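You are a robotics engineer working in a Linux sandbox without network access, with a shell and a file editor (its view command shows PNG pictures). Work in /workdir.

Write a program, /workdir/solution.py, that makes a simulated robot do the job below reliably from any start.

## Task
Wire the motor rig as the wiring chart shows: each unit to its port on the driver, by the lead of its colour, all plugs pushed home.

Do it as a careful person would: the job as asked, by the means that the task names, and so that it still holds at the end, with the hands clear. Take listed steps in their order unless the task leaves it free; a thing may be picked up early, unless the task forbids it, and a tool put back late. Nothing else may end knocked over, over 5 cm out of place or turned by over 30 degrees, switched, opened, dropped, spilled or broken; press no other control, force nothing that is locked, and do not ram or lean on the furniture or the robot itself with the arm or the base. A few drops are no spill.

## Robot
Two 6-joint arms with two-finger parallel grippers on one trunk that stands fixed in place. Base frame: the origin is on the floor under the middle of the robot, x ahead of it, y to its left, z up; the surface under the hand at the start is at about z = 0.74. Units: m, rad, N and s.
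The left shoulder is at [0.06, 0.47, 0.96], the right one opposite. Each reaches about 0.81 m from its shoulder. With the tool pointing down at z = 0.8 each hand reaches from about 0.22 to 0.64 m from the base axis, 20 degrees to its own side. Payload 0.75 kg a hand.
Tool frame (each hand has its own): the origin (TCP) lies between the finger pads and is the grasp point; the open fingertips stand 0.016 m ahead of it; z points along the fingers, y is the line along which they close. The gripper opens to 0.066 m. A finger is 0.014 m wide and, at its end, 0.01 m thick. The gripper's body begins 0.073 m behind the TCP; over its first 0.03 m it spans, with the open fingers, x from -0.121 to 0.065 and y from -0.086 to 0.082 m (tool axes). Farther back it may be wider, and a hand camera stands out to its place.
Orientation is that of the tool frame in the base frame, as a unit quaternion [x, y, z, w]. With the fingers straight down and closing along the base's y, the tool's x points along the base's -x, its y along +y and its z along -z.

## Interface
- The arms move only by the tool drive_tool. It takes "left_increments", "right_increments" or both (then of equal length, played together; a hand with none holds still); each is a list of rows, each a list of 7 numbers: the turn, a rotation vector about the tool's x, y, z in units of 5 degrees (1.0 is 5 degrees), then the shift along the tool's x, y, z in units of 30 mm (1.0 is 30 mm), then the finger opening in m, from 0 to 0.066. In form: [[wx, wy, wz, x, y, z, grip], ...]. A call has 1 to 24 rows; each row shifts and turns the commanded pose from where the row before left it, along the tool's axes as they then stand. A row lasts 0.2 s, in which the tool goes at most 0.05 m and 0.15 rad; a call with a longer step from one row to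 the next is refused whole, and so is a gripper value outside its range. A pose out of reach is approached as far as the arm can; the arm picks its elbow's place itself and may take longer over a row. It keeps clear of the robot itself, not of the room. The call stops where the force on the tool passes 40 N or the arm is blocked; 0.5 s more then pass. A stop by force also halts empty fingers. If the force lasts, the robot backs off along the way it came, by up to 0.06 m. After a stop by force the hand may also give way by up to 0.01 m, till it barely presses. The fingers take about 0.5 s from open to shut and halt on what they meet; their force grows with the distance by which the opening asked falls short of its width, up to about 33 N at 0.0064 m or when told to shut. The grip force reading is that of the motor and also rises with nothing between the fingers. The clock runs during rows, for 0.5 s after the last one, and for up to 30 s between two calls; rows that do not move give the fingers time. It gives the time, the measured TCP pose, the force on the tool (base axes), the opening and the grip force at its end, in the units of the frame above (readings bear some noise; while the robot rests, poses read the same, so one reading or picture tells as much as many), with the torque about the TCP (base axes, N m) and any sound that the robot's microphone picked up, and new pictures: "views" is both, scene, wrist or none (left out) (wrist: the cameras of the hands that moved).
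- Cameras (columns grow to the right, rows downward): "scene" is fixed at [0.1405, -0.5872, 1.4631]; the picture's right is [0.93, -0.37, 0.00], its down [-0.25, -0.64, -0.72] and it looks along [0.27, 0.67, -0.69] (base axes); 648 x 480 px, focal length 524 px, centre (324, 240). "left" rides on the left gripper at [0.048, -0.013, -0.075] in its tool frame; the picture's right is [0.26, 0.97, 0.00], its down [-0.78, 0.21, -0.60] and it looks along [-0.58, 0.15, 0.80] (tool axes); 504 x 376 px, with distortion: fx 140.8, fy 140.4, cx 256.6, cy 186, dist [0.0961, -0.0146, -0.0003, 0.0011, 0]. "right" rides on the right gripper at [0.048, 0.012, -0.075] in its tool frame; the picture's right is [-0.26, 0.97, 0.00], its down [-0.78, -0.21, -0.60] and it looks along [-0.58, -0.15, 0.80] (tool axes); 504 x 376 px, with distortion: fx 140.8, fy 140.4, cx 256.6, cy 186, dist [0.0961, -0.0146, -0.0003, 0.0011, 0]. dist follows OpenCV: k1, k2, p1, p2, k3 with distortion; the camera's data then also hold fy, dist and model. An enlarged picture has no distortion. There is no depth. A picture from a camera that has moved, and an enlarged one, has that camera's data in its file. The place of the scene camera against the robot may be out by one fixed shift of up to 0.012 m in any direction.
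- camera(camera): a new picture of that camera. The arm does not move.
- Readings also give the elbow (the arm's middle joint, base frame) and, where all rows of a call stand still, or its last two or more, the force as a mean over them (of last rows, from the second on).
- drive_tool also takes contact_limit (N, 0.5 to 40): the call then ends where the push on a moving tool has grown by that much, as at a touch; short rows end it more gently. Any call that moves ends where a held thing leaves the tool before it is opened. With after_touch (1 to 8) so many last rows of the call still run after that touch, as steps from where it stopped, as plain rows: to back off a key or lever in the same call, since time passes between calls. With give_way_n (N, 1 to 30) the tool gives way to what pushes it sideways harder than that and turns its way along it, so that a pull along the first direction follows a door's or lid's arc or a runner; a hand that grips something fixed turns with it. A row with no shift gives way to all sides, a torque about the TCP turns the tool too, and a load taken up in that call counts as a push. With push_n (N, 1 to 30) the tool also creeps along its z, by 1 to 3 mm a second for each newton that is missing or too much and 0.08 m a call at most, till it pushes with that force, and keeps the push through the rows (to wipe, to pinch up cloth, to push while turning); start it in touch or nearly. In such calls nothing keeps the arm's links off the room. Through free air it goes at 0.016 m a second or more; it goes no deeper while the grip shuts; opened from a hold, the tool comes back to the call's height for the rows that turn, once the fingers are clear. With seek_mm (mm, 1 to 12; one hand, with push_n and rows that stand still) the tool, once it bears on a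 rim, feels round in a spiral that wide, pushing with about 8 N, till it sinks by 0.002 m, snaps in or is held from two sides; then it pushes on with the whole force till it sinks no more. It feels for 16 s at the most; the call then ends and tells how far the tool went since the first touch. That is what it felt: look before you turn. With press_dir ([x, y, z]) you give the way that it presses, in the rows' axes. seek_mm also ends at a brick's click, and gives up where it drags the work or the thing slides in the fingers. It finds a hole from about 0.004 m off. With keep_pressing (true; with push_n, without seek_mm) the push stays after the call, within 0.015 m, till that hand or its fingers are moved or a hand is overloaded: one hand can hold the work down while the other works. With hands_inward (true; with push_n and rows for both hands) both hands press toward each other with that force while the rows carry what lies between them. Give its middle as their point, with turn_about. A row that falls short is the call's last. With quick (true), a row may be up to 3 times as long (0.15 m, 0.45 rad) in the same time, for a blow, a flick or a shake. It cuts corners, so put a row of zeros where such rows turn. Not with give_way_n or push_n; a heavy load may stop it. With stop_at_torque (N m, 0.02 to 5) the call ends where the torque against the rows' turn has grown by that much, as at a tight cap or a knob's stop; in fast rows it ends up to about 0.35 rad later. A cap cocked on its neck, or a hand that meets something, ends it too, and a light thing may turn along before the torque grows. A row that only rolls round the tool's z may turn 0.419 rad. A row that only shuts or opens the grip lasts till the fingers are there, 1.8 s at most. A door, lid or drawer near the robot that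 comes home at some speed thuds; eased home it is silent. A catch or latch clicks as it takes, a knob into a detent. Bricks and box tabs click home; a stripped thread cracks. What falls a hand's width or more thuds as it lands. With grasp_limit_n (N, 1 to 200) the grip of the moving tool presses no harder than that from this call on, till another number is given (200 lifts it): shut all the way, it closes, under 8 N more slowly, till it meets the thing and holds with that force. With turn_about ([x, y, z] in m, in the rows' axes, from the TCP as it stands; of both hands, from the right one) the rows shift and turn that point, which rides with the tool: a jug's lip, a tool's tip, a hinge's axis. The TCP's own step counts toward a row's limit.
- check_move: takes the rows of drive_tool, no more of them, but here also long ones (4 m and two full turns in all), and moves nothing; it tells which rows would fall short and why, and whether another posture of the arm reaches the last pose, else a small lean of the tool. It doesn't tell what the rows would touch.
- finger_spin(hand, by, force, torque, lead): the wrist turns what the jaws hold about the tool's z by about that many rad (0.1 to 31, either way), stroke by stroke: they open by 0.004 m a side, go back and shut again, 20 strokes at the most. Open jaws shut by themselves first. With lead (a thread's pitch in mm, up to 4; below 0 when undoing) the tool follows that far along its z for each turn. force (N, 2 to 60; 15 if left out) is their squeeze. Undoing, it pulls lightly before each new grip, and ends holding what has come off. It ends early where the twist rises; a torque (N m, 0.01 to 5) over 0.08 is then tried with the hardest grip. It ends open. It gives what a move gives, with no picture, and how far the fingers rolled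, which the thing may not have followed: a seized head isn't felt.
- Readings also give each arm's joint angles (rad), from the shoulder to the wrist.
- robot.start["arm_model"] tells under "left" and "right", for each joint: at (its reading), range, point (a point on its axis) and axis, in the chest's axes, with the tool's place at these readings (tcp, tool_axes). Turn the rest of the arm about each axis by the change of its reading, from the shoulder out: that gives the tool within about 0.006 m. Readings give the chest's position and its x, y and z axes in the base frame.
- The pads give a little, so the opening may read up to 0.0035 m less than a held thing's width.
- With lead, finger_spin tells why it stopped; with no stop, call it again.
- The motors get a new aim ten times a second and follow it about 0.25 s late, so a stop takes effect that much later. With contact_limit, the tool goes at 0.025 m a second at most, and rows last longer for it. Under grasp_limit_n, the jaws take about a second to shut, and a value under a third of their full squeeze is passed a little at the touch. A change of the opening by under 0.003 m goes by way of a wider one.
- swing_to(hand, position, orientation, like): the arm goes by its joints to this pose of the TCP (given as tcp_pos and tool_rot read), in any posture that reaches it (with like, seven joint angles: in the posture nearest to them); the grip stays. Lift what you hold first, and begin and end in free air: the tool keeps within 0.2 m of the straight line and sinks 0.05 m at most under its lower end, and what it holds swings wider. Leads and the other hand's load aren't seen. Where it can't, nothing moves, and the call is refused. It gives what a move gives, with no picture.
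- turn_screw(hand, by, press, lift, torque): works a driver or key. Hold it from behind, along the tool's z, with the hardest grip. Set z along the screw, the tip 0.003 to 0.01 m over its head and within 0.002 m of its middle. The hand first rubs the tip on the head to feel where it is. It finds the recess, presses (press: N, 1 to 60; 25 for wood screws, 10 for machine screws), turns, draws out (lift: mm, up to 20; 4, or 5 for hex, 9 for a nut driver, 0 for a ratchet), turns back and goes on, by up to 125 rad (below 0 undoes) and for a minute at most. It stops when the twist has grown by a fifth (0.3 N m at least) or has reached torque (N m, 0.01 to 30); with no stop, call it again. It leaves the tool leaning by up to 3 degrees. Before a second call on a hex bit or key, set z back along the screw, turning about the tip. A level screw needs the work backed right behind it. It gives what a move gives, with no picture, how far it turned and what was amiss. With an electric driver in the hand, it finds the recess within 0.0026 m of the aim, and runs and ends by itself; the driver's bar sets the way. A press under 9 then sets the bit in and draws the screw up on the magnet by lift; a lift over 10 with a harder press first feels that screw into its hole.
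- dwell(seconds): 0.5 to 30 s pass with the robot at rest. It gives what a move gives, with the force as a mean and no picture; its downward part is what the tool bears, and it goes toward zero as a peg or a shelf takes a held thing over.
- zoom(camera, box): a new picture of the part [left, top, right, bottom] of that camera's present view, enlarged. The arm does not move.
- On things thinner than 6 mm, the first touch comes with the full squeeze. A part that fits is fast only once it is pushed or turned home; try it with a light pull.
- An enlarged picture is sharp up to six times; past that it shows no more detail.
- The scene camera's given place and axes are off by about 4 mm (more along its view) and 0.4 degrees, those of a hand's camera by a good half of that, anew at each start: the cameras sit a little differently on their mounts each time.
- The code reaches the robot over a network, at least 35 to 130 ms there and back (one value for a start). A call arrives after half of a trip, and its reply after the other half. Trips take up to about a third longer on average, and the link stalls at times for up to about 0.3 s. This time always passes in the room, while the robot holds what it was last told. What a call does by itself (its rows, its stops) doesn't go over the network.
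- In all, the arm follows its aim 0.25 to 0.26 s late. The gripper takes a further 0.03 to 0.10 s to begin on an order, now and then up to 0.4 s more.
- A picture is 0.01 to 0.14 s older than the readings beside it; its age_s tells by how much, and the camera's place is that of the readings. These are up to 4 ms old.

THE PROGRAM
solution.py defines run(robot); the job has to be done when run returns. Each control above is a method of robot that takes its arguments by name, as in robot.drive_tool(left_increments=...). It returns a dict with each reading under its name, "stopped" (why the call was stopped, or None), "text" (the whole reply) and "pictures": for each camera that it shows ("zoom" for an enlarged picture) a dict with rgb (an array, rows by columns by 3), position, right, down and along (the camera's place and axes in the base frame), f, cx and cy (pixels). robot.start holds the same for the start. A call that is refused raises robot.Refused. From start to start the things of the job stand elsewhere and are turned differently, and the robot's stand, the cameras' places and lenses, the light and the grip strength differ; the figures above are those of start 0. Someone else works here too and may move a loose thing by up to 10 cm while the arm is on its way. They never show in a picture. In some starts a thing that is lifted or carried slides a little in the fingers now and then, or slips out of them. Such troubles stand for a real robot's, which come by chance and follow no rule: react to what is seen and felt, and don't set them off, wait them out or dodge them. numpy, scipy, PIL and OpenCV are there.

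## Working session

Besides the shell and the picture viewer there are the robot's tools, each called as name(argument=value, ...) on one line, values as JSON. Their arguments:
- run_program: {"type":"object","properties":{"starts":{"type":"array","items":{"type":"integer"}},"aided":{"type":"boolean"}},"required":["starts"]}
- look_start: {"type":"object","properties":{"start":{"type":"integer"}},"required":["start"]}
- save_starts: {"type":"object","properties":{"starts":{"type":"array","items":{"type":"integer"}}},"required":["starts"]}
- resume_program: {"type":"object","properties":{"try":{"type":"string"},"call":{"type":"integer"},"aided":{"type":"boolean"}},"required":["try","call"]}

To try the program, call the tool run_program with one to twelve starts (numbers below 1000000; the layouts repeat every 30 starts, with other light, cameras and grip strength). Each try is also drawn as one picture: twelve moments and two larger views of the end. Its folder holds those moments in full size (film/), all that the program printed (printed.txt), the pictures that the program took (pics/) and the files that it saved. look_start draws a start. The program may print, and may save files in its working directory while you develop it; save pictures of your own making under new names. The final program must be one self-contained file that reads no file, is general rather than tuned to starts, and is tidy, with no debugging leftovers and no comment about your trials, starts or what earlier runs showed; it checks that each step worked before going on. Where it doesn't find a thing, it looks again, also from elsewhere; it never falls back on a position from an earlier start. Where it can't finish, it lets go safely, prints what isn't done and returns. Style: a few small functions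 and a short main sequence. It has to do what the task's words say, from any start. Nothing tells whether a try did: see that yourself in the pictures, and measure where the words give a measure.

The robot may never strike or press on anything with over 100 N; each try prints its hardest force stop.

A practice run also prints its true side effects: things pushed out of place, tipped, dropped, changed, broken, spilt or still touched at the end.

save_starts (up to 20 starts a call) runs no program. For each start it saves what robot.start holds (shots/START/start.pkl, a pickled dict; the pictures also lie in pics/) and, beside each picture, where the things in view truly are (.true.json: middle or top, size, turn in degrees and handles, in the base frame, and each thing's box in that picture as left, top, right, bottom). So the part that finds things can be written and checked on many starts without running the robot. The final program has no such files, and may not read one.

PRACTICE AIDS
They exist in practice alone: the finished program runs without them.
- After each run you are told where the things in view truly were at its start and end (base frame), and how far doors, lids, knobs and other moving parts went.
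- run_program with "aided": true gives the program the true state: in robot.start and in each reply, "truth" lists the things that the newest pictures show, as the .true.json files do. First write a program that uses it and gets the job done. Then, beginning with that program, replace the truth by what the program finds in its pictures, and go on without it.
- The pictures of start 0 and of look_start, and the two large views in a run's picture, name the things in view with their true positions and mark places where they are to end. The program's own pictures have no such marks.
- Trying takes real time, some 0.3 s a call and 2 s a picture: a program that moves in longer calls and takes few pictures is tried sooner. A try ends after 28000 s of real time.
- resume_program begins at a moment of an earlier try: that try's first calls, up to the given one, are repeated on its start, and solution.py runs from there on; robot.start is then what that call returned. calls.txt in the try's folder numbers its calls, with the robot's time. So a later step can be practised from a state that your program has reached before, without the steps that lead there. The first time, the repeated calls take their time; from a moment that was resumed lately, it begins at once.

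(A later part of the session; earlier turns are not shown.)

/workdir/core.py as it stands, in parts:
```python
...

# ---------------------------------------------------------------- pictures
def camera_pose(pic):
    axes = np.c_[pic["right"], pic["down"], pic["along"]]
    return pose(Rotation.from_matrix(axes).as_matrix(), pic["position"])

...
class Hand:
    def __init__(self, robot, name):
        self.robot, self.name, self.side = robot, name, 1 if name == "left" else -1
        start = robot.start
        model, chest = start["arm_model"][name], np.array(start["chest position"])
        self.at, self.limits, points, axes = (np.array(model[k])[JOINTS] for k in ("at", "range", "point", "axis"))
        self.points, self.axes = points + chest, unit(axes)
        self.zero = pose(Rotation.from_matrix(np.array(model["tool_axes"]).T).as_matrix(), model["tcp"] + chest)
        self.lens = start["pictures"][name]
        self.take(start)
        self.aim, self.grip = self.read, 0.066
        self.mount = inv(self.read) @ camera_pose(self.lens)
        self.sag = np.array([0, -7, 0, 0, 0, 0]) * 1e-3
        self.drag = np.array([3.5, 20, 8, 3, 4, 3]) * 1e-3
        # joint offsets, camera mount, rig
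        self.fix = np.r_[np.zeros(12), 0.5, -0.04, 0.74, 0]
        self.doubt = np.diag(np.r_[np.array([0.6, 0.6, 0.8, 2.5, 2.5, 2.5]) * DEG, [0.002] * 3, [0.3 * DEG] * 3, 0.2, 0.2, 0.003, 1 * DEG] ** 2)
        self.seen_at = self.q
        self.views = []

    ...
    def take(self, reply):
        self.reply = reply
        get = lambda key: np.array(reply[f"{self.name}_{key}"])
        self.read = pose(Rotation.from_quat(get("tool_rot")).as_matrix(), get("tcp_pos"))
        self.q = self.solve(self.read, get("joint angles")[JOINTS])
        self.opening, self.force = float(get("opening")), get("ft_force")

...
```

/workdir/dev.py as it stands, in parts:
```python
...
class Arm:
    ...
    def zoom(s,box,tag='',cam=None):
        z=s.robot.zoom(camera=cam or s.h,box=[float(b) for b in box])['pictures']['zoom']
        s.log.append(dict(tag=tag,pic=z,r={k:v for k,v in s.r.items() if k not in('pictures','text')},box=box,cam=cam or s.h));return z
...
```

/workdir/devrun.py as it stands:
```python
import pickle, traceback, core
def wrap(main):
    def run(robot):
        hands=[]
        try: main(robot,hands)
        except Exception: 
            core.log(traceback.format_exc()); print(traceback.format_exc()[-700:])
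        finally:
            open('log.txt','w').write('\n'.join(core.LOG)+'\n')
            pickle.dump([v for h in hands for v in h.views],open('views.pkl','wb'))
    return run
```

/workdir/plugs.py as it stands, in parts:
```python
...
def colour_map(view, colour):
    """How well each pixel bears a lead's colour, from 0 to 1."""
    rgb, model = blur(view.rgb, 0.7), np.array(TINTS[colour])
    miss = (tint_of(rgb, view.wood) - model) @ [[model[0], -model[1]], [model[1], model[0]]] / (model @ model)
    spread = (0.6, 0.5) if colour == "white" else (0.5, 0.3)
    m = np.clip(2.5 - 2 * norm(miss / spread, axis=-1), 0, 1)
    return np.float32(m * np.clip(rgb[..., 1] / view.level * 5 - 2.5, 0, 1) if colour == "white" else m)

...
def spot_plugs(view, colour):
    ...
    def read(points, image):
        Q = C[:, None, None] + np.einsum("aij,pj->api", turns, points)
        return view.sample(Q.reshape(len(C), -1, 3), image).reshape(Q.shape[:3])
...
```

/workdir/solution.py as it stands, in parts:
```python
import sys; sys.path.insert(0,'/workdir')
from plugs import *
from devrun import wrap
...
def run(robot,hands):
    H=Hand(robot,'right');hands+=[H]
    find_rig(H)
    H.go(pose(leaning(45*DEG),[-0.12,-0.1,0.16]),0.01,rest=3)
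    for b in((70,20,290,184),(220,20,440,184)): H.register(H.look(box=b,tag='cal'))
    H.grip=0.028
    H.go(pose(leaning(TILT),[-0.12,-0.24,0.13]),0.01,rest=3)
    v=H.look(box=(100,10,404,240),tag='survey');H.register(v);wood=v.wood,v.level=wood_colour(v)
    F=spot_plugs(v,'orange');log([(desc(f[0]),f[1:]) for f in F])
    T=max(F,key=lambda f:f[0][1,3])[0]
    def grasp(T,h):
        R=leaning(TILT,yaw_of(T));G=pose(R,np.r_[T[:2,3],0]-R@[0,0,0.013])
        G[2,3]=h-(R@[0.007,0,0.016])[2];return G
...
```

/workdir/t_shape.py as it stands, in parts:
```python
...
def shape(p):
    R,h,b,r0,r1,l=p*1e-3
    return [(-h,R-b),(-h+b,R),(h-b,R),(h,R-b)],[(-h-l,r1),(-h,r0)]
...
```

```bash
cd /workdir && cat > main.py <<'EOF'
"""Wires the motor rig: each unit to its port on the driver, by the lead that the chart names.

All places are in the rig's frame: the origin is on the bench under the middle of the rig's face,
X runs into the face, Y to the left and Z up. Each hand finds the rig with its own camera and goes
on correcting the model of its arm by the sockets and labels that it sees.
"""
from functools import lru_cache
from itertools import product

import cv2
import numpy as np
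from scipy.spatial.transform import Rotation
from devlog import log, mm, dg, desc, DEV  #D

X, Y, Z = np.eye(3)
DEG = np.pi / 180
inv, norm = np.linalg.inv, np.linalg.norm

# The rig's build. For each socket: its y, then its label's y, width and height.
FACE = {
    "BATTERY": (0.31, 0.3093, 0.0496, 0.0082), "BASE": (0.24, 0.2394, 0.0420, 0.0110),
    "ELBOW": (0.17, 0.1702, 0.0494, 0.0100), "1": (0.10, 0.1000, 0.0040, 0.0130),
    "2": (0.06, 0.0602, 0.0090, 0.0130), "3": (0.02, 0.0203, 0.0090, 0.0130),
    "4": (-0.02, -0.0204, 0.0096, 0.0130), "5": (-0.06, -0.0597, 0.0090, 0.0130),
    "6": (-0.10, -0.0998, 0.0090, 0.0130), "WRIST": (-0.17, -0.1703, 0.0496, 0.0106),
    "GRIP": (-0.24, -0.2402, 0.0420, 0.0116), "LAMP": (-0.31, -0.3107, 0.0420, 0.0102),
}
PLATE_Z, SOCKET_Z, LABEL_Z, TOP_Z = 0.012, 0.044, 0.0619, 0.072
DRIVER_WORD = np.array([0.029, 0.041, TOP_Z])
SOCKETS = {name: np.array([0, place[0], SOCKET_Z]) for name, place in FACE.items()}
PX = 0.0004  # a pixel's size where the rig's face is drawn flat

# A plug's frame lies in the middle of its body, with x towards the pin. Profiles are (x, radius).
BODY = [(-0.014, 0.0054), (-0.0135, 0.00585), (0.0135, 0.00585), (0.014, 0.0054)]
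RELIEF = [(-0.024, 0.0026), (-0.014, 0.0038)]
SHOULDER, PIN, PLUG_Z = 0.014, 0.010, 0.006
TIP = (SHOULDER + PIN) * X
SLACK = 0.27  # how far from one plug the other may be carried
# log(red / green) and log(blue / green), against the bench's wood
TINTS = {"red": (0.88, 0.13), "orange": (0.51, -0.58), "yellow": (0.04, -1.15),
         "green": (-0.9, -0.28), "blue": (-0.58, 0.87), "white": (-0.14, 0.25)}

JOINTS = [0, 1, 3, 4, 5, 6]  # the readings that are real joints
STIFFNESS = np.array([200, 300, 300, 60, 150, 20])  # N m / rad
# how far a joint's aim must be ahead to move it backward and forward, rad
FRICTION = np.array([[-4, -26, -9, -4, -4, -3], [4, 14, 7, 4, 4, 3]]) * 1e-3
AJAR = 0.022  # the fingers' opening beside a plug


class Setback(Exception):
    """A step did not work; the main loop looks again and plans anew."""


# ---------------------------------------------------------------- geometry

def pose(R=np.eye(3), p=(0, 0, 0)):
    T = np.eye(4)
    T[:3, :3], T[:3, 3] = R, p
    return T


def turn(v):
    return cv2.Rodrigues(np.asarray(v, float))[0]


def nudge(T, d):
    return pose(turn(d[3:]) @ T[:3, :3], T[:3, 3] + d[:3])


def shifted(T, d):
    return pose(T[:3, :3], T[:3, 3] + d)


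def offset(A, B):
    return np.r_[B[:3, 3] - A[:3, 3], Rotation.from_matrix(B[:3, :3] @ A[:3, :3].T).as_rotvec()]


def carry(T, P):
    return P @ T[:3, :3].T + T[:3, 3]


def unit(v):
    return v / norm(v, axis=-1, keepdims=True)


def heading(T):
    return np.arctan2(T[1, 0], T[0, 0])


def leaning(tilt, yaw=0.0):
    """The tool's orientation with the fingers tilted forward from straight down."""
    return turn(yaw * Z) @ turn((np.pi - tilt) * Y)


def grid(centre, right, down, nx, ny):
    return centre + np.arange(-nx, nx + 1)[:, None] * right + np.arange(-ny, ny + 1)[:, None, None] * down


def lattice(xs, ys, zs=(0,)):
    """All points with these coordinates, given in mm."""
    return np.array(list(product(xs, ys, zs))) * 0.001


# ---------------------------------------------------------------- pictures

def camera_pose(pic):
    axes = np.c_[pic["right"], pic["down"], pic["along"]]
    return pose(Rotation.from_matrix(axes).as_matrix(), pic["position"])


class View:
    """An enlarged picture, the joint angles q at which it was taken and the camera's pose T."""

    def __init__(self, pic, q, T, wood):
        self.rgb, self.f, self.centre = pic["rgb"], pic["f"], np.array([pic["cx"], pic["cy"]]) - 0.5
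        self.q, self.T, self.wood = q, T, wood

    def project(self, P):
        Q = (P - self.T[:3, 3]) @ self.T[:3, :3]
        return Q[..., :2] / np.maximum(Q[..., 2:], 1e-4) * self.f + self.centre

    def sample(self, P, image):
        uv = np.float32(np.clip(self.project(P), -9, 9999))
        return cv2.remap(image, uv, None, cv2.INTER_LINEAR)

    def sees(self, P, margin=4):
        uv = self.project(P)
        return np.all((uv > margin) & (uv < np.array(self.rgb.shape[1::-1]) - margin), axis=-1)


def blur(image, sigma):
    return cv2.GaussianBlur(np.float32(image), (0, 0), sigma)


@lru_cache(None)
def lettering(text, w, h, pad):
    """A word drawn w by h pixels large, in the middle of a margin."""
    im = np.zeros((200, 160 * len(text)), np.uint8)
    cv2.putText(im, text, (20, 160), cv2.FONT_HERSHEY_SIMPLEX, 5, 255, 22)
    x, y, a, b = cv2.boundingRect(im)
    nx, ny = (2 * round(s / 2 + pad) + 1 for s in (w, h))
    sx, sy = 4 * w / a, 4 * h / b
    M = np.array([[sx, 0, 2 * nx - 0.5 - sx * (x + a / 2 - 0.5)], [0, sy, 2 * ny - 0.5 - sy * (y + b / 2 - 0.5)]])
    return np.float32(cv2.resize(cv2.warpAffine(im, M, (4 * nx, 4 * ny)), (nx, ny), interpolation=cv2.INTER_AREA))


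def likeness(patch, mark, floor):
    """Normalised correlation that gives little for a patch flatter than floor."""
    mark, patch = np.float32(mark - mark.mean()), patch - patch.mean()
    mean, square = (cv2.matchTemplate(a, np.ones_like(mark), cv2.TM_CCORR) / mark.size for a in (patch, patch ** 2))
    spread = np.sqrt(np.maximum(square - mean ** 2, 0) + floor ** 2)
    return cv2.matchTemplate(patch, mark, cv2.TM_CCORR) / (mark.size * mark.std() * spread)


def summit(a, b, c):
    """Where the parabola through three neighbours peaks, from the middle one."""
    return np.clip(0.5 * (a - c) / np.minimum(a - 2 * b + c, -1e-9), -1, 1)


def peak(score):
    """The highest score and its column and row, from the map's middle."""
    j, i = np.unravel_index(np.argmax(score), score.shape)
    di, dj = (summit(*line[k - 1:k + 2]) if 0 < k < len(line) - 1 else 0 for line, k in ((score[j], i), (score[:, i], j)))
    return score[j, i], i + di - score.shape[1] // 2, j + dj - score.shape[0] // 2


# ---------------------------------------------------------------- seeing the rig

def face_marks():
    """What is to be seen on the rig's face: kind, place and looks."""
    r = np.hypot(*np.mgrid[-15:16, -15:16]) * PX
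    ring = np.exp(-((r - 0.0037) / 0.0004) ** 2)
    edge = np.repeat(np.sign(np.arange(-6.0, 7))[:, None], 31, 1)
    for name, (y, label_y, w, h) in FACE.items():
        yield "socket", SOCKETS[name], ring if name.isdigit() else ring - 0.45 * (r < 0.0034)
        if name != "1":  # a bare stroke is no sure mark
            yield "label", np.array([0, label_y, LABEL_Z]), lettering(name, w / PX, h / PX, 5)
        for dy in (-0.011, 0.011):
            yield "edge", np.array([0, y + dy, PLATE_Z]), edge


def mark_scores(view, n):
    """For each mark in view, how well it fits within n pixels of where it is expected."""
    red, _, blue = cv2.split(np.float32(view.rgb) + 8)
    for kind, P, mark in face_marks():
        h, w = np.array(mark.shape) // 2
        if not view.sees(grid(P, w * PX * Y, h * PX * Z, 1, 1)).all():
            continue
        grain = 0.001 / norm(view.project(P + 0.001 * np.array([Y, Z])) - view.project(P), axis=1).min()
        if grain > (0.0011 if kind == "socket" else 0.0025):
            continue
        area = grid(P, -PX * Y, -PX * Z, w + n, h + n)
        mark = blur(mark, np.hypot(0.8, 0.6 * grain / PX))
        score = likeness(blur(view.sample(area, red), 0.8), mark, 1.5 if kind == "socket" else 3)
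        if kind == "edge":  # the plate's upper edge, not its lower one, leads from grey to brown
            score *= likeness(blur(view.sample(area, np.log(red / blue)), 0.8), mark, 0.03) > 0.5
        yield kind, P, grain, score


def match_marks(view, reach):
    """The marks that agree on one shift: (kind, place, ray in the camera's axes, weights for y and z)."""
    n = int(reach / PX)
    maps, found = list(mark_scores(view, n)), []
    votes = np.zeros((2 * n + 1, 2 * n + 1))
    for kind, _, _, score in maps:
        votes += np.maximum(cv2.dilate(score, np.ones((7, 7))) - 0.5, 0) * (0.3 if kind == "edge" else 1)
    _, i0, j0 = peak(blur(votes, 2))
    down, across = np.mgrid[-n:n + 1, -n:n + 1]
    for kind, P, grain, score in maps:
        least, doubt = {"socket": (0.65, 0.25), "label": (0.75, 0.5), "edge": (0.85, 1.0)}[kind]
        score = score - 15 * np.maximum(np.hypot(down - j0, (across - i0) * (kind != "edge")) * PX - 0.002, 0)
        best, i, j = peak(score[:, n:n + 1] if kind == "edge" else score)
        if best > least and max(abs(i), abs(j)) < n - 0.5:
            ray = (P - i * PX * Y - j * PX * Z - view.T[:3, 3]) @ view.T[:3, :3]
            found.append((kind, P, ray, np.array([kind != "edge", 1]) / (doubt * (grain + PX))))
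    return found


def find_driver(view):
    """Searches for the word on the driver's top. Gives its score and the rig's pose that it implies."""
    grey, word = np.float32(view.rgb[..., 1]), blur(lettering("DRIVER", 111, 21, 6), 1.5)
    eye, best = view.T[:3, 3], (0, np.eye(4))
    for yaw, scale in product(np.arange(-14, 15, 2) * DEG, np.arange(0.8, 1.25, 0.04)):
        R, middle = turn(yaw * Z), eye + scale * (DRIVER_WORD - eye)
        P = grid(middle, -0.001 * R[:, 1], -0.001 * R[:, 0], 250, 120)
        score, i, j = peak(likeness(blur(view.sample(P, grey), 1), word, 8))
        if score > best[0]:
            best = score, pose(R, middle - R @ (DRIVER_WORD + [0.001 * j, 0.001 * i, 0]))
    return best


# ---------------------------------------------------------------- seeing plugs

def bench_colour(view):
    """The wood's red, green and blue in a view of the bench."""
    P = grid(np.array([-0.13, view.T[1, 3], 0]), 0.004 * X, 0.004 * Y, 30, 60)
    pixels = view.sample(P, blur(view.rgb, 1) + 6)[view.sees(P)]
    pixels = pixels[pixels[:, 1] > 0.5 * np.percentile(pixels[:, 1], 80)]
    return np.median(pixels / pixels[:, 1:2], 0) * np.median(pixels[:, 1])


def colour_map(view, colour):
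    """How well each pixel bears a lead's colour, from 0 to 1."""
    light = (blur(view.rgb, 0.7) + 6) / view.wood
    a, b = model = np.array(TINTS[colour])
    miss = (np.log(light[..., ::2] / light[..., 1:2]) - model) @ [[a, -b], [b, a]] / (model @ model)
    if colour == "white":
        return np.float32(np.clip(2.5 - 2 * norm(miss / (0.6, 0.5), axis=-1), 0, 1) * np.clip(5 * light[..., 1] - 2.5, 0, 1))
    return np.float32(np.clip(2.5 - 2 * norm(miss / (0.5, 0.3), axis=-1), 0, 1))


def colour_channel(view, colour):
    """A mix of red, green and blue in which this colour outshines bench, fingers and rig."""
    mix = np.exp(np.insert(TINTS[colour], 1, 0))
    mix = Z if colour == "white" else mix - mix.mean()
    return blur(view.rgb / view.wood @ mix, np.clip(view.f / 500, 0.7, 1.3))


def outline(view, T, profile, count):
    """Points of a turned shape that lie on its outline in the picture, their normals, and the outline."""
    a = np.arange(48) * np.pi / 24
    P = np.vstack([np.c_[np.full(48, x), r * np.cos(a), r * np.sin(a)] for x, r in profile])
    uv = np.float32(view.project(carry(T, P)))
    hull = cv2.convexHull(uv, returnPoints=False).ravel()
    loop = np.r_[hull, hull[0]]
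    edges = np.diff(uv[loop], axis=0)
    ends = np.r_[0, np.cumsum(norm(edges, axis=1))]
    at = (np.arange(count) + 0.5) * ends[-1] / count
    k = np.searchsorted(ends, at) - 1
    part = ((at - ends[k]) / (ends[k + 1] - ends[k]))[:, None]
    return P[loop[k]] * (1 - part) + P[loop[k + 1]] * part, unit(edges[k][:, ::-1] * [1, -1]), uv[hull]


def coloured_outline(view, T, grain):
    """The outline of a plug's coloured part: its body, less the black relief where that is in front."""
    P, N, body = outline(view, T, BODY, 70)
    if (view.T[:3, 3] - T[:3, 3]) @ T[:3, 0] > -SHOULDER:
        return P, N
    P2, N2, relief = outline(view, T, RELIEF, 36)

    def depth_in(hull, points):
        return np.array([cv2.pointPolygonTest(hull, uv, True) for uv in view.project(carry(T, points)).tolist()]) * grain

    keep, keep2 = depth_in(relief, P) < -0.0006, depth_in(body, P2) > 0.0008
    return np.r_[P[keep], P2[keep2]], np.r_[N[keep], -N2[keep2]]


def falling_edges(image, uv, normals, reach):
    """Where the image falls most steeply along each normal, and how plain that edge is."""
    pace = max(0.5, reach / 16)
    steps = np.arange(-int(reach / pace) - 3, int(reach / pace) + 4) * pace
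    places = np.float32(uv[:, None] + steps[:, None] * normals[:, None])
    lines = cv2.remap(image, places, None, cv2.INTER_LINEAR, borderMode=cv2.BORDER_REPLICATE)
    fall = np.maximum(lines[:, :-2] - lines[:, 2:], 0)
    k = np.argmax((fall * (1 - 0.6 * (steps[1:-1] / steps[-1]) ** 2))[:, 1:-1], axis=1) + 1
    a, b, c = (fall[np.arange(len(k)), k + d] for d in (-1, 0, 1))
    shift = steps[k + 1] + pace * summit(a, b, c)
    return uv + shift[:, None] * normals, np.clip(b / (0.5 * np.percentile(b, 75) + 1e-9), 0, 1) ** 2


def fit_plug(view, T, colour, prior):
    """Pulls a plug's outline onto the picture's edges. Gives the pose and the share of the outline that fits."""
    def moved(T, d):
        return T @ pose(turn([0, d[3], d[4]]), d[:3])

    def misses(T):
        return np.r_[((view.project(carry(T, P)) - uv) * N).sum(1) * grain / sigma, prior(T)]

    image, grain = colour_channel(view, colour), norm(T[:3, 3] - view.T[:3, 3]) / view.f
    sigma = 0.00015 + 0.5 * grain
    for reach in (0.004, 0.002, 0.001, 0.0006):
        if not view.sees(T[:3, 3]):
            return T, 0.0
        P, N = coloured_outline(view, T, grain)
        uv, plain = falling_edges(image, view.project(carry(T, P)), N, reach / grain)
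        plain *= view.sees(carry(T, P), 2)
        for k in (2, 4, 6):
            miss = misses(T)
            J = np.array([misses(moved(T, 1e-6 * e)) - miss for e in np.eye(5)]).T / 1e-6
            trust = np.ones(len(miss))
            trust[:len(P)] = plain / (1 + (miss[:len(P)] / max(1, reach / k / sigma)) ** 2)
            H = J.T @ (J * trust[:, None]) + np.diag([1e5, 1e5, 1e5, 10, 10])
            T = moved(T, -np.linalg.solve(H, J.T @ (trust * miss)))
    return T, np.mean((np.abs(misses(T)[:len(P)]) < 1.5) * (plain > 0.15))


def lying(T):
    """How far a plug's pose is from lying flat on the bench."""
    return [(T[2, 3] - PLUG_Z) / 0.0003, T[2, 0] / 0.015]


def plug_scores(view, C, turns, coloured):
    """How much each place in C, at each turn, looks like a plug: a coloured body, a black relief, a cord."""
    def read(points, image):
        Q = C[:, None, None] + np.einsum("aij,pj->api", turns, points)
        return view.sample(Q.reshape(len(C), -1, 3), image).reshape(Q.shape[:3])

    bright = np.float32(view.rgb.max(2))
    body = np.minimum(*(read(lattice(xs, (-4, -1.5, 1.5, 4)), coloured).mean(2) for xs in ((-11, -7, -3), (3, 7, 11))))
    around = read(np.r_[lattice((-10, -3, 3, 10), (-10, 10)), lattice([21], (-3, 0, 3))], coloured).mean(2)
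    shade = read(lattice((-20, -22), [0]), bright).mean(2) / (1 + read(lattice((-8, 0, 8), [0]), bright).mean(2))
    cord = read(lattice([-30], (-3, -1.5, 0, 1.5, 3)), coloured).max(2)
    return body * (0.5 + 0.3 * np.clip(2.6 - 4 * shade, 0, 1) + 0.2 * cord) - 0.5 * around


def spot_plugs(view, colour, coloured):
    """The poses of the plugs of one colour that lie on the bench in this view."""
    P = grid(np.array([-0.176, view.T[1, 3], PLUG_Z]), 0.002 * Y, 0.002 * X, 150, 85)
    near = norm(P - view.T[:3, 3], axis=-1) < 3 * view.T[2, 3]
    C = P[near & (np.abs(P[..., 1]) < 0.47) & (cv2.blur(view.sample(P, coloured), (5, 5)) > 0.55)][:3000]
    if not len(C):
        return []
    turns = np.array([turn(a * Z) for a in np.arange(0, 360, 10) * DEG])
    score, found = plug_scores(view, C, turns, coloured), []
    for _ in range(5):
        k, a = np.unravel_index(score.argmax(), score.shape)
        if score[k, a] < 0.4:
            break
        T, share = fit_plug(view, pose(turns[a], C[k]), colour, lying)
        log("    spot", colour, desc(T), round(share, 2), round(score[k, a], 2))  #D
        if share > 0.55 and share + score[k, a] > 1.25 and view.sees(carry(T, lattice((-26, 26), [0]))).all():
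            found.append(T)
        apart = np.abs((C - C[k]) @ turns[a])
        score[(apart[:, 0] < 0.02) & (apart[:, 1] < 0.008)] = 0
    return found


# ---------------------------------------------------------------- the arms

class Arm:
    """An arm's model, with the joint offsets, camera mount and place of the rig that its pictures show."""

    def __init__(self, start, name):
        self.name, self.side = name, 1 if name == "left" else -1
        model, chest = start["arm_model"][name], np.array(start["chest position"])
        self.at, self.limits, points, axes = (np.array(model[k])[JOINTS] for k in ("at", "range", "point", "axis"))
        self.points, self.axes = points + chest, unit(axes)
        self.zero = pose(Rotation.from_matrix(np.transpose(model["tool_axes"])).as_matrix(), model["tcp"] + chest)
        self.lens = start["pictures"][name]
        self.take(start)
        self.mount = inv(self.read) @ camera_pose(self.lens)
        # six joint offsets, six errors of the camera's mount, the rig's place and yaw in the base frame
        self.fix = np.r_[np.zeros(12), 0.5, -0.04, 0.74, 0]
        self.doubt = np.diag(np.r_[np.array([0.6, 0.6, 0.8, 2.5, 2.5, 2.5]) * DEG,
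                                   [0.002] * 3, [0.3 * DEG] * 3, 0.2, 0.2, 0.003, 1 * DEG] ** 2)
        self.seen_at = self.q

    def take(self, reply):
        rot, pos, angles, opening = (reply[f"{self.name}_{k}"] for k in ("tool_rot", "tcp_pos", "joint angles", "opening"))
        self.read, self.opening = pose(Rotation.from_quat(rot).as_matrix(), pos), opening
        self.q = self.solve(self.read, np.array(angles)[JOINTS])[0]
        self.force, self.moment, self.time = reply[f"{self.name}_ft_force"], reply[f"{self.name}_moment"], reply["time_s"]  #D

    def chain(self, q):
        """The tool's pose in the base frame at these joint angles, and the Jacobian."""
        T, points, axes = np.eye(4), [], []
        for point, axis, angle in zip(self.points, self.axes, q - self.at):
            points.append(carry(T, point))
            axes.append(T[:3, :3] @ axis)
            R = turn(axis * angle)
            T = T @ pose(R, point - R @ point)
        T = T @ self.zero
        return T, np.vstack([np.cross(axes, T[:3, 3] - points).T, np.transpose(axes)])

    def solve(self, T, q):
        """The joint angles near q that put the tool at T (base frame), and whether they do."""
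        for _ in range(25):
            now, J = self.chain(q)
            miss = offset(now, T)
            if norm(miss) < 1e-6:
                return q, True
            step = J.T @ np.linalg.solve(J @ J.T + 1e-6 * np.eye(6), miss)
            q = q + step / max(1, np.abs(step).max() / 0.4)
        return q, False

    def rig(self, fix=None):
        fix = self.fix if fix is None else fix
        return pose(turn(fix[15] * Z), fix[12:15])

    def tool(self, q=None, fix=None):
        """Where the tool truly is, in the rig's frame."""
        q, fix = self.q if q is None else q, self.fix if fix is None else fix
        return inv(self.rig(fix)) @ self.chain(q + fix[:6])[0]

    def eye(self, q=None, fix=None):
        return self.tool(q, fix) @ nudge(self.mount, (self.fix if fix is None else fix)[6:12])

    def joints_for(self, T, q):
        return self.solve(self.rig() @ T, q + self.fix[:6])[0] - self.fix[:6]

    def posture(self, T):
        """Joint angles for T with the elbow up and the wrist bent down, clear of all limits; else None."""
        T = self.rig() @ T
        way = T[:3, 3] - T[:3, 2] * norm(self.zero[:3, 3] - self.points[4]) - self.points[1]
        if not 0.2 < norm(way) < 0.588:
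            return None
        bearing = np.arctan2(way[1], way[0])
        roll = (bearing - np.arctan2(T[0, 1], -T[1, 1]) + 2 * np.pi) % (2 * np.pi) - np.pi
        q, solved = self.solve(T, np.array([bearing, 0.5, 1.5, 0, 0.9, roll]))
        q = q - self.fix[:6]
        q[5] = (q[5] + np.pi) % (2 * np.pi) - np.pi
        inside = np.all((q > self.limits[:, 0] + 0.06) & (q < self.limits[:, 1] - 0.06))
        return q if solved and inside and abs(q[3]) < 1.3 and q[4] > 0.2 else None

    def register(self, view, reaches=None, least=2):
        """Corrects the model by the marks in a view (a Kalman step). Tells whether enough of them fitted."""
        def misses(step):
            T = self.eye(view.q, self.fix + root @ step)
            D = rays @ T[:3, :3].T
            return (T[:3, 3] - D * T[0, 3] / D[:, :1] - P)[:, 1:] * weights

        drift = 0.1 + min(np.abs(view.q - self.seen_at).max() / 0.5, 1)
        root = np.linalg.cholesky(self.doubt + np.diag(np.r_[[0.06] * 3, [0.25] * 3, [0] * 10] ** 2 * DEG ** 2 * drift))
        if reaches is None:
            P = np.array([0, view.T[1, 3], SOCKET_Z])
            spread = norm([carry(self.eye(view.q, self.fix + d) @ inv(view.T), P) - P for d in root.T])
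            widest = np.clip(3 * spread, 0.005, 0.018)
            reaches = [widest] + [r for r in (0.006, 0.0025) if r < 0.7 * widest]
        step, good = np.zeros(16), 0
        for reach in reaches:
            marks, good = match_marks(view, reach), 0
            if sum(m[0] != "edge" for m in marks) < least:
                break
            kinds, P, rays, weights = map(np.array, zip(*marks))
            for k in range(8):
                miss = misses(step).ravel()
                J = np.array([misses(step + 1e-4 * e).ravel() - miss for e in np.eye(16)]).T / 1e-4
                trust = 1 / (1 + (miss / (max(1.5, reach / 0.002) * max(1, 4 - k))) ** 2)
                H = J.T @ (J * trust[:, None]) + np.eye(16)
                step = step - np.linalg.solve(H, J.T @ (trust * miss) + step)
            view.T = self.eye(view.q, self.fix + root @ step)
            good = np.sum((kinds != "edge") & (np.abs(misses(step)).max(1) < 3))
        before = self.tool(view.q)  #D
        if good >= least:
            self.fix, self.doubt, self.seen_at = self.fix + root @ step, root @ inv(H) @ root.T, view.q
        view.T = self.eye(view.q)
        e = offset(before, self.tool(view.q))  #D
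        log("    register", good, [sum(m[0] == k for m in marks) for k in ("socket", "label", "edge")], mm(reaches[0]), "moved", mm(e[:3]), dg(e[3:]), "chi", round(norm(step), 1))  #D
        return good >= least


class Hand(Arm):
    """Moves an arm and takes its pictures."""

    def __init__(self, robot, name):
        super().__init__(robot.start, name)
        self.robot, self.aim, self.grip = robot, self.read, self.opening
        self.friction, self.wood = FRICTION.copy(), np.ones(3)
        self.grip = min(self.grip, 0.066)

    def send(self, aims, rest):
        """Plays a path of commanded poses (base frame), then some rows at rest."""
        rows = []
        for aim in aims:
            way, start = offset(self.aim, aim), self.aim
            n = int(max(norm(way[:3]) / 0.048, norm(way[3:]) / 0.145)) + 1
            for k in range(1, n + 1):
                aim = nudge(start, way * k / n)
                step, self.aim = offset(np.eye(4), inv(self.aim) @ aim), aim
                rows.append([*(step[3:] / (5 * DEG)), *(step[:3] / 0.03), self.grip])
        rows = np.array(rows + [[0] * 6 + [self.grip]] * rest, float).tolist()
        for k in range(0, len(rows), 24):
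            reply = self.robot.drive_tool(**{f"{self.name}_increments": rows[k:k + 24]})
            self.take(reply)
            if reply["stopped"]:
                log("STOPPED", reply["stopped"], self.force)  #D
                self.aim = self.read
                raise Setback(f"the {self.name} arm was stopped")

    def lead(self):
        return self.solve(self.aim, self.q)[0] - self.q

    def move(self, T, pace=0.035, rest=1, touching=False, push=0):
        """Takes the tool straight to T. The aim leads each joint by its friction, and by what it takes
        to push that many newtons along X. Moves through free air teach the friction."""
        start, goal = self.q, self.posture(T)
        if goal is None:
            goal = self.joints_for(T, start)
            if norm(offset(self.tool(goal), T)) > 1e-4 or np.abs(goal - start).max() > 1:
                raise Setback(f"out of the {self.name} arm's reach")
        here = self.tool()[:3, 3]
        n = int(max(norm(T[:3, 3] - here) / pace, np.abs(goal - start).max() / 0.11)) + 1
        q, lead, aims = start, self.lead(), []
        for part in np.arange(1, n + 1) / n:
            between = start + part * (goal - start)
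            q_next = self.joints_for(pose(self.tool(between)[:3, :3], here + part * (T[:3, 3] - here)), between)
            q_next = q_next if np.abs(q_next - between).max() < 0.5 else between
            speed, q = (q_next - q) * n, q_next
            middle, band = self.friction.mean(0), 0.35 * np.diff(self.friction, axis=0)[0]
            lead = np.where(speed > 0.001, self.friction[1],
                            np.where(speed < -0.001, self.friction[0], np.clip(lead, middle - band, middle + band)))
            strain = self.chain(q)[1][:3].T @ self.rig()[:3, 0] * push / STIFFNESS
            aims.append(self.chain(q + lead + strain)[0])
        self.send(aims, rest)
        if not touching:
            learnt = 0.4 * np.clip(q - self.q, -0.01, 0.01) * ([1, 1, 1, 0, 1, 0] if q[4] < 0.5 else 1)
            self.friction += np.array([speed < -0.003, speed > 0.003]) * learnt
            self.friction = np.clip(self.friction, FRICTION - 0.012, FRICTION + 0.012)
        e = offset(self.tool(), T)  #D
        log("    move", self.name[0], mm(T[:3, 3] - here), "to", mm(T[:3, 3]), "left", mm(e[:3]), dg(e[3:]), "F", self.force)  #D
        DEV.move(self, start, q, speed, touching, push, rest, n)  #D

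    def go(self, T, within=0.01):
        """Moves to T and comes to rest there."""
        for _ in range(4):
            self.move(T, rest=2)
            if norm(offset(self.tool(), T)[:3]) < within:
                return
        raise Setback(f"the {self.name} hand did not get there")

    def fingers(self, opening):
        self.grip = opening
        self.send([], 2)

    def look(self, points):
        """An enlarged picture of the part of the room that holds these points."""
        Q = carry(inv(self.eye()), np.reshape(points, (-1, 3)))
        xy = np.clip(Q[:, :2] / np.maximum(Q[:, 2:], 1e-3), -1.7, 1.7)
        r2, (k1, k2) = np.minimum((xy ** 2).sum(1, keepdims=True), 3), self.lens["dist"][:2]
        uv = xy * (1 + k1 * r2 + k2 * r2 ** 2) * self.lens["f"] + [self.lens["cx"], self.lens["cy"]]
        size = np.array(self.lens["rgb"].shape[1::-1])
        box = np.r_[np.clip(uv.min(0), 0, size - 40), np.clip(uv.max(0), 40, size)]
        pic = self.robot.zoom(camera=self.name, box=box.tolist())["pictures"]["zoom"]
        q = self.solve(camera_pose(pic) @ inv(self.mount), self.q)[0]
        view = View(pic, q, self.eye(q), self.wood)
        DEV.view(self, view)  #D
        return view

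    def middle(self):
        """The y of the robot's middle."""
        return inv(self.rig())[1, 3]

    def rise(self, height=0.12):
        T = self.tool()
        if T[2, 3] < height - 0.02:
            self.move(shifted(T, [min(0, -0.03 - T[0, 3]) / 2, 0, height - T[2, 3]]), rest=0)

    def park(self):
        T = pose(leaning(0), [-0.16, self.middle() + 0.34 * self.side, 0.27])
        if norm(offset(self.tool(), T)) > 0.06:
            self.rise()
            self.go(T, 0.03)


# ---------------------------------------------------------------- planning

def gripper_points():
    """Points on the fingers, the rail and both cameras, in the tool's frame."""
    fingers = [lattice((-7 - 17 * k, 0, 7 + 17 * k), [s * y for s in (-1, 1) for y in (11, 18 + 20 * k)], [16 - 70 * k])
               for k in np.linspace(0, 1, 7)]
    return np.vstack(fingers + [lattice((-26, 26), (-86, -60, 60, 86), [-73]), lattice((-38, 38), (-30, 30), [-73]),
                                lattice((40, 65), (-27, 27), (-60, -85)), lattice((-121, -85), (-25, 25), (-73, -135))])


GRIPPER = gripper_points()


def risk(T, wired):
    """What speaks against the tool standing at T: infinite where it would strike the rig."""
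    P = carry(T, GRIPPER)
    x, y, z = P.T
    if np.any((np.abs(y) < 0.36) & ((x > -0.003) & (z < TOP_Z + 0.005) | (x > 0.008) & (z < 0.115)) | (x > 0.108)):
        return np.inf
    beside = np.any((y > 0.41) & (z < 0.1))  # the bench to the left of the rig is in other use
    plugged = sum(np.any((x > -0.045) & (norm((P - SOCKETS[name])[:, 1:], axis=1) < 0.008)) for name in wired)
    return 8 * beside + 3 * plugged


def grasp_pose(plug, tilt, yaw):
    """The tool's pose with the fingers' ends either side of a plug, as low as the bench would allow."""
    R = leaning(tilt, yaw)
    T = pose(R, plug[:3, 3] - R @ [0, 0, 0.0125])
    T[2, 3] = max(plug[2, 3] - PLUG_Z, 0) - carry(pose(R), lattice((-7, 7), [0], [16]))[:, 2].min()
    return T


def holding(grip, place, yaw=0.0, roll=0.0):
    """The tool's pose that holds a plug (at grip in the tool's frame) level, with its middle at place."""
    axis = grip[:3, 0]
    R = leaning(np.arctan(axis[2] / -axis[0]), np.pi * (axis[0] > 0))
    R = turn(yaw * Z) @ turn(roll * X) @ turn(np.cross(R @ axis, X)) @ R
    return pose(R, place - R @ grip[:3, 3])


def seat(name):
    """The place of a plug that is home in this socket."""
    return SOCKETS[name] - SHOULDER * X


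def roll_for(hand, grip, name):
    """The least roll about the plug with which the hand reaches a socket, or None."""
    if grip[0, 0] < 0 and 13 * DEG < np.arcsin(grip[2, 0]) < 42 * DEG:
        for roll in -hand.side * np.array([0, 6, 12, 18]) * DEG:
            ends = (holding(grip, seat(name) + d, 0, roll) for d in ([0.003, 0, 0], [-0.015, 0, 0.05], [-0.035, 0, 0]))
            if all(hand.posture(T) is not None for T in ends):
                return roll


def grasps(hand, plug, wired, tilts):
    """The ways in which a hand can take a plug off the bench: (cost, tool pose)."""
    for tilt in tilts:
        for flip in (0, 1) if tilt < 13 else (0,):
            T = grasp_pose(plug, tilt * DEG, heading(plug) + flip * np.pi)
            cost = risk(T, wired) + abs(tilt - 25) / 20 + flip
            if cost < np.inf and hand.posture(T) is not None and hand.posture(shifted(T, 0.08 * Z)) is not None:
                yield cost, T


# ---------------------------------------------------------------- handling plugs

def in_hand(hand, colour, grip):
    """Measures where the plug sits in the fingers, starting from where it was."""
    def prior(T):
        held = inv(tool) @ T
        return [(held[1, 3] - grip[1, 3]) / 0.002, held[1, 0] / 0.03]

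    if not 0.009 < hand.opening < 0.0122:
        raise Setback(f"the fingers do not hold the {colour} plug alone")
    view = hand.look(carry(hand.tool() @ grip, lattice((-32, 34), (-22, 22))))
    tool, best = hand.tool(view.q), (grip, 0)
    for dx, dz, pitch in product((0, -0.005, 0.005), (0, 0.004, -0.004), (0, 0.25, -0.25)):
        T, share = fit_plug(view, tool @ nudge(grip, np.array([dx, 0, dz, 0, pitch, 0])), colour, prior)
        if share > best[1] and view.sample(carry(T, lattice(range(-10, 11, 2), [0]))[None], hue_map(view, colour)).mean() > 0.4:
            best = inv(tool) @ T, share
        if best[1] > 0.85:
            break
    log("  in hand", hand.opening, mm(best[0][:3, 3]), dg(np.arcsin(best[0][1:3, 0])), round(best[1], 2))  #D
    DEV.mark(view, tool @ best[0])  #D
    if best[1] < 0.6:
        raise Setback(f"the {colour} plug is not seen in the fingers")
    return best[0]


def hue_map(view, colour):
    return colour_map(view, colour)


def take(hand, colour, plug, T):
    """Lowers the open hand to T and shuts it on the plug. Gives the plug's pose in the tool's frame."""
    hand.move(shifted(T, 0.022 * Z), 0.015)
    hand.move(shifted(T, 0.010 * Z), 0.008)
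    hand.move(shifted(T, -0.001 * Z), 0.006, touching=True)
    hand.fingers(0)
    return in_hand(hand, colour, shifted(inv(hand.tool()) @ plug, -(inv(hand.tool()) @ plug)[1, 3] * Y))


def let_go(hand):
    hand.fingers(AJAR)
    hand.move(shifted(hand.tool(), [-0.005, 0, 0.045]), 0.012, rest=2)


def put_down(hand, grip, place, yaw):
    T = holding(grip, place, yaw)
    T[2, 3] += max(0, -carry(T, lattice((-7, 7), [0], [16]))[:, 2].min())
    hand.go(shifted(T, 0.07 * Z))
    hand.move(shifted(T, 0.012 * Z), 0.02)
    hand.move(shifted(T, 0.001 * Z), 0.006, touching=True)
    let_go(hand)


def look_at_face(hand, name):
    """Corrects the arm's model by the marks on both sides of a socket."""
    return sum(hand.register(hand.look(SOCKETS[name] + lattice([0], (-25 * side, 115 * side), (-38, 30)))) for side in (1, -1))


def line_up(hand, colour, grip, name, roll):
    """Brings the pin to just before the socket, always from behind so that the joints' friction stays
    the same. Gives the plug's pose in the fingers."""
    for attempt in range(5):
        for gap in (0.024, 0.014, 0.008, 0.003):
            hand.move(holding(grip, seat(name) - (PIN + gap) * X, 0, roll), 0.012, rest=2 if gap == 0.014 else 1)
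            if gap == 0.014:
                grip = in_hand(hand, colour, grip)
        miss = carry(hand.tool() @ grip, TIP) - SOCKETS[name]
        log("  lined up", name, mm(miss))  #D
        if norm(miss[1:]) < 0.0008 + 0.0002 * attempt:
            return grip
    raise Setback(f"the pin does not come to rest before socket {name}")


def push_home(hand, grip, name, roll):
    """Pushes the plug along its axis, harder by steps, till its shoulder meets the face."""
    def depth():
        return carry(hand.tool() @ grip, TIP)[0]

    for force in (2, 6, 10, 13, 16, 19, 22):
        before = depth()
        hand.move(holding(grip, seat(name) + (min(before + 0.004, PIN + 0.002) - PIN) * X, 0, roll), 0.002, touching=True, push=force)
        log("  push", force, mm(carry(hand.tool() @ grip, TIP) - SOCKETS[name]), hand.force)  #D
        if depth() - before < 0.0005 and (depth() > PIN - 0.0015 or force >= 10 and depth() < 0.0025):
            break
    reached = depth()
    hand.send([hand.chain(hand.q + hand.friction.mean(0))[0]], 1)
    return reached


def insert(hand, colour, grip, name):
    """Carries the plug to a socket, pushes it home and lets go."""
    for _ in range(3):
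        roll = roll_for(hand, grip, name)
        if roll is None:
            break
        hand.go(holding(grip, seat(name) + [-0.025, 0, 0.05], 0, roll), 0.005)
        look_at_face(hand, name)
        grip = line_up(hand, colour, in_hand(hand, colour, grip), name, roll)
        if push_home(hand, grip, name, roll) > 0.004:
            return let_go(hand)
        hand.move(holding(grip, seat(name) - (PIN + 0.015) * X, 0, roll), 0.005, touching=True)
        grip = in_hand(hand, colour, grip)
    raise Setback(f"the {colour} plug does not go into socket {name}")


def standing_out(view, colour, name):
    """How far the plug in a socket is from home, or None if none is seen there."""
    def prior(T):
        return np.r_[(carry(T, SHOULDER * X) - SOCKETS[name])[1:] / 0.0001, T[1:3, 0] / 0.02]

    fits = [fit_plug(view, pose(p=seat(name) - out * X), colour, prior) for out in (0, 0.005)]
    T, share = max(fits, key=lambda fit: fit[1])
    hue = view.sample(carry(T, lattice(range(-10, 11, 2), [0]))[None], hue_map(view, colour)).mean()
    log("  seated", colour, name, desc(T), round(share, 2), round(hue, 2))  #D
    DEV.mark(view, T)  #D
    return seat(name)[0] - T[0, 3] if share > 0.55 and hue > 0.4 else None


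# ---------------------------------------------------------------- the job

class Job:
    """What is wanted, what is done, and where the loose plugs were last seen."""

    def __init__(self, hands, chart):
        self.hands, self.wanted, self.wired = hands, chart, []
        self.loose = {colour: [] for colour in TINTS}
        self.bench = grid(np.array([-0.16, 0, 0.003]), 0.002 * Y, 0.002 * X, 220, 78)
        self.clutter = np.zeros(self.bench.shape[:2], np.float32)
        self.failed = {}

    def open_sockets(self, colour):
        return [name for name, c in self.wanted.items() if c == colour and name not in self.wired]

    def use(self, hand):
        for other in self.hands:
            if other is not hand:
                other.park()
        hand.rise()

    def note(self, view):
        """Takes in the plugs and cords that a view shows."""
        maps = {colour: colour_map(view, colour) for colour in TINTS}
        eye = view.T[:3, 3]
        in_view = view.sees(self.bench) & ((self.bench - eye) @ view.T[:3, 2] > 0)
        self.clutter[in_view] = view.sample(self.bench, np.max(list(maps.values()), 0))[in_view]
        for colour, known in self.loose.items():
            count = len(self.open_sockets(colour))
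            seen = spot_plugs(view, colour, maps[colour]) if count else []
            seated = [unit(seat(name) - eye) for name in self.wired]
            seen = [T for T in seen if all(norm(unit(T[:3, 3] - eye) - ray) > 0.04 for ray in seated)]
            for T in seen:  #D
                DEV.mark(view, T)  #D
            known = [K for K in known if not view.sees(carry(K, lattice((-45, 45), (-30, 30)))).all()
                     and all(norm(K[:3, 3] - T[:3, 3]) > 0.02 for T in seen)]
            self.loose[colour] = (seen + known)[:count]

    def survey(self, hand, y):
        """Looks down on the stretch of the bench around y, from as near to it as the hand gets."""
        self.use(hand)
        y = hand.middle() + hand.side * np.clip((y - hand.middle()) * hand.side, -0.04, 0.3)
        poses = (pose(leaning(tilt * DEG), [-0.18, y, 0.19]) for tilt in (20, 12, 4))
        hand.go(next(T for T in poses if hand.posture(T) is not None), 0.02)
        view = hand.look(y * Y + np.r_[lattice([-270], (-140, 140)), lattice([0], (-170, 170), [70])])
        hand.register(view)
        view.wood = hand.wood = bench_colour(view)
        self.note(view)

    def sweep(self):
        for hand in self.hands:
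            for y in (0.1, 0.28):
                self.survey(hand, y * hand.side)

    def crowding(self, plug):
        """How much lies where the fingers would go."""
        P = carry(plug, lattice(range(-10, 15, 2), (-22, -19, -16, -13, -10, 10, 13, 16, 19, 22)))
        j, i = np.int32(np.round((P - self.bench[0, 0])[:, :2] / 0.002)).T
        return self.clutter[np.clip(j, 0, self.clutter.shape[0] - 1), np.clip(i, 0, self.clutter.shape[1] - 1)].mean()

    def direct(self, plug, names, hands=None):
        """The ways to take a plug straight to one of these sockets: (cost, hand, tool pose, socket)."""
        for hand in hands or self.hands:
            for cost, T in grasps(hand, plug, self.wired, (25, 31, 18)):
                for name in names:
                    roll = roll_for(hand, inv(T) @ plug, name)
                    if roll is not None:
                        yield cost + 6 * abs(roll), hand, T, name

    def handover(self, hand, grip, colour, plug):
        """The best free spot from which a hand can take the plug to a socket: (cost, place, yaw), or None."""
        names, spots = self.open_sockets(colour), []
        anchors = [SOCKETS[name] for name in self.wired if self.wanted[name] == colour]
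        for x, y, yaw in product((-0.1, -0.13, -0.16), np.arange(-0.28, 0.29, 0.02), np.array([0, -25, 25]) * DEG):
            spot = pose(turn(yaw * Z), [x, y, PLUG_Z])
            if all(norm(spot[:3, 3] - anchor) < SLACK - 0.03 for anchor in anchors):
                spots.append((15 * self.crowding(spot) + abs(yaw) + 3 * abs(y - plug[1, 3]), len(spots), spot))
        for cost, _, spot in sorted(spots):
            T = holding(grip, spot[:3, 3], heading(spot))
            if hand.posture(T) is not None and hand.posture(shifted(T, 0.07 * Z)) is not None and risk(T, self.wired) == 0:
                margins = (shifted(nudge(spot, np.r_[0, 0, 0, 0, 0, s * 0.2]), 0.01 * X) for s in (1, -1))
                if all(any(self.direct(P, names)) for P in margins):
                    return cost, spot[:3, 3], heading(spot)

    def plan(self):
        """The next thing to do: (hand, colour, plug, tool pose, socket or None to lay the plug elsewhere)."""
        ways = []
        for colour, plugs in self.loose.items():
            names = self.open_sockets(colour)
            for plug in plugs:
                base = 15 * self.crowding(plug) + 2 * self.failed.get(colour, 0) + len(names)
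                for cost, hand, T, name in self.direct(plug, names):
                    crossing = any((plug[1, 3] - P[1, 3]) * (SOCKETS[name] - SOCKETS[other])[1] < 0 for P in plugs for other in names)
                    ways.append((base + cost + crossing + 0.5 * name.isdigit(), hand, colour, plug, T, name))
                for hand in self.hands:
                    for cost, T in grasps(hand, plug, self.wired, (25, 12, 0)):
                        ways.append((base + cost + 3, hand, colour, plug, T, None))
        for cost, hand, colour, plug, T, name in sorted(ways, key=lambda way: way[0]):
            if name or self.handover(hand, inv(T) @ plug, colour, plug):
                log("PLAN", round(cost, 1), hand.name, colour, desc(plug), "tilt", dg(np.arccos(-T[2, 2])), "crowd", round(self.crowding(plug), 2), "->", name)  #D
                return hand, colour, plug, T, name

    def pick(self, hand, colour, plug, T):
        """Looks once more from close above, takes the plug and lifts it. Gives its pose in the fingers."""
        self.use(hand)
        hand.grip = AJAR
        hand.move(shifted(T, 0.08 * Z), rest=0)
        hand.go(shifted(T, 0.05 * Z))
        self.loose[colour] = [P for P in self.loose[colour] if P is not plug]
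        self.note(hand.look(carry(plug, lattice((-50, 45), (-45, 45)))))
        for seen in self.loose[colour]:
            if norm(offset(plug, seen)[:3]) < 0.012 and abs(heading(inv(plug) @ seen)) < 0.25:
                break
        else:
            raise Setback(f"the {colour} plug is not where it was")
        self.loose[colour] = [P for P in self.loose[colour] if P is not seen]
        tilt, flip = np.arccos(min(1, -T[2, 2])), (inv(T) @ plug)[0, 0] > 0
        grip = take(hand, colour, seen, grasp_pose(seen, tilt, heading(seen) + flip * np.pi))
        hand.move(shifted(hand.tool(), 0.075 * Z), 0.02, rest=2)
        return in_hand(hand, colour, grip)

    def check(self, hand, name):
        """Looks at a socket from just above it. Gives how far its plug stands out, or None."""
        look_at_face(hand, name)
        return standing_out(hand.look(seat(name) + lattice((-40, 25), (-30, 30))), self.wanted[name], name)

    def step(self):
        way = self.plan()
        if not way:
            return self.sweep()
        hand, colour, plug, T, name = way
        try:
            grip = self.pick(hand, colour, plug, T)
            if name:
                insert(hand, colour, grip, name)
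                if self.check(hand, name) is not None:
                    self.wired.append(name)
            else:
                spot = self.handover(hand, grip, colour, plug)
                put_down(hand, grip, *spot[1:])
        except Setback as setback:
            log("SETBACK", setback)  #D
            self.failed[colour] = self.failed.get(colour, 0) + 1
            let_go(hand)
        self.survey(hand, np.mean([P[1, 3] for P in self.loose[colour]] or [hand.tool()[1, 3] if not name else plug[1, 3]]))


def find_rig(hand):
    """Finds the rig by the word on the driver, then settles the arm's model from nearer."""
    hand.go(pose(leaning(45 * DEG), [-0.15, 0.04 + 0.08 * hand.side, 0.24]), 0.02)
    view = hand.look(lattice((-110, 110), (-270, 350), [40]))
    score, found = find_driver(view)
    ray = carry(found, DRIVER_WORD) - view.T[:3, 3]
    hand.fix[12:14] += (view.T[:3, 3] + ray * (TOP_Z - view.T[2, 3]) / ray[2] - DRIVER_WORD)[:2]
    view.T = inv(found) @ view.T
    log("rig", hand.name, round(score, 2))  #D
    if not hand.register(view, (0.012, 0.012, 0.005, 0.002), 5):
        return False
    for tilt, x, y, z in ((45, -0.12, 0.07, 0.16), (25, -0.07, 0.12, 0.13)):
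        y = hand.middle() + y * hand.side
        hand.go(pose(leaning(tilt * DEG), [x, y, z]))
        for side in (1, -1):
            hand.register(hand.look(y * Y + lattice([0], (-30 * side, 170 * side), (0, 80))))
    log("rig", hand.name, hand.fix[12:].round(4), dg(hand.fix[:6]), mm(hand.fix[6:9]), dg(hand.fix[9:12]))  #D
    return True


CHART = {"BATTERY": "red", "1": "red", "BASE": "yellow", "3": "yellow", "ELBOW": "blue", "2": "blue",
         "WRIST": "orange", "5": "orange", "GRIP": "white", "4": "white", "LAMP": "green", "6": "green"}


def run(robot):
    robot = DEV.begin(robot)  #D
    job = DEV.resume(robot)  #D
    if not job:  #D
      hands = [Hand(robot, "left"), Hand(robot, "right")]
      for hand in hands:
        hand.park()
      for hand in hands:
        find_rig(hand)
        hand.park()
      job = Job(hands, CHART)
      job.sweep()
    for _ in range(30):
        DEV.checkpoint(job)  #D
        if len(job.wired) == len(job.wanted):
            break
        job.step()
    for hand in job.hands:
        hand.park()
    print("wired:", job.wired)
run = DEV.wrap(run)  #D
EOF
cat > devlog.py <<'EOF'
import numpy as np, pickle, traceback, os, time, copy, sys
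LOG=[]
def _f(x):
    if isinstance(x,(np.floating,float)): return '%.4g'%x
    return str(x)
def log(*a): LOG.append(' '.join(_f(x) for x in a))
def mm(v): return np.round(1000*np.asarray(v,float),1).tolist()
def dg(v): return np.round(np.degrees(np.asarray(v,float)),1).tolist()
def desc(T): return '%s yaw %s pitch %s'%(mm(T[:3,3]),dg(np.arctan2(T[1,0],T[0,0])),dg(np.arcsin(T[2,0])))
class Proxy:
    def __init__(s,robot): s._r=robot; s.start=robot.start; s.n=0; s.Refused=robot.Refused
    def __getattr__(s,k):
        f=getattr(s._r,k)
        def g(**kw):
            r=f(**kw); s.n+=1; s.last=r
            for l in r.get('text','').split('\n'):
                if 'ound' in l or 'heard' in l: log('    TEXT',l)
            return r
        return g
class Dev:
    def __init__(s): s.views=[];s.moves=[];s.points={}
    def begin(s,robot):
        s.__init__();LOG.clear();s.robot=Proxy(robot);s.t0=time.time();s.c0=time.process_time();return s.robot
    def resume(s,robot):
        if robot.start['time_s']>1 and os.path.exists('/workdir/resume.txt'):
            d,n=open('/workdir/resume.txt').read().split()
            st=pickle.load(open(d+'/points.pkl','rb'))[int(n)]
            g=s.globals
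            job=g['Job'].__new__(g['Job']);job.__dict__.update(st['job']);job.hands=[]
            for h in st['hands']:
                H=g['Hand'].__new__(g['Hand']);H.__dict__.update(h);H.robot=robot;H.lens=dict(H.lens,rgb=np.zeros((376,504,1),np.uint8));job.hands.append(H)
            robot.n=int(n);s.base=int(n)
            return job
    def checkpoint(s,job):
        log('== call',s.robot.n,'t',max(h.time for h in job.hands),'real',round(time.time()-s.t0),'cpu',round(time.process_time()-s.c0),'wired',' '.join(job.wired))
        hs=[{k:v for k,v in h.__dict__.items() if k!='robot'} for h in job.hands]
        for h in hs: h['lens']={k:v for k,v in h['lens'].items() if k!='rgb'}
        s.points[s.robot.n]=copy.deepcopy(dict(job={k:v for k,v in job.__dict__.items() if k!='hands'},hands=hs))
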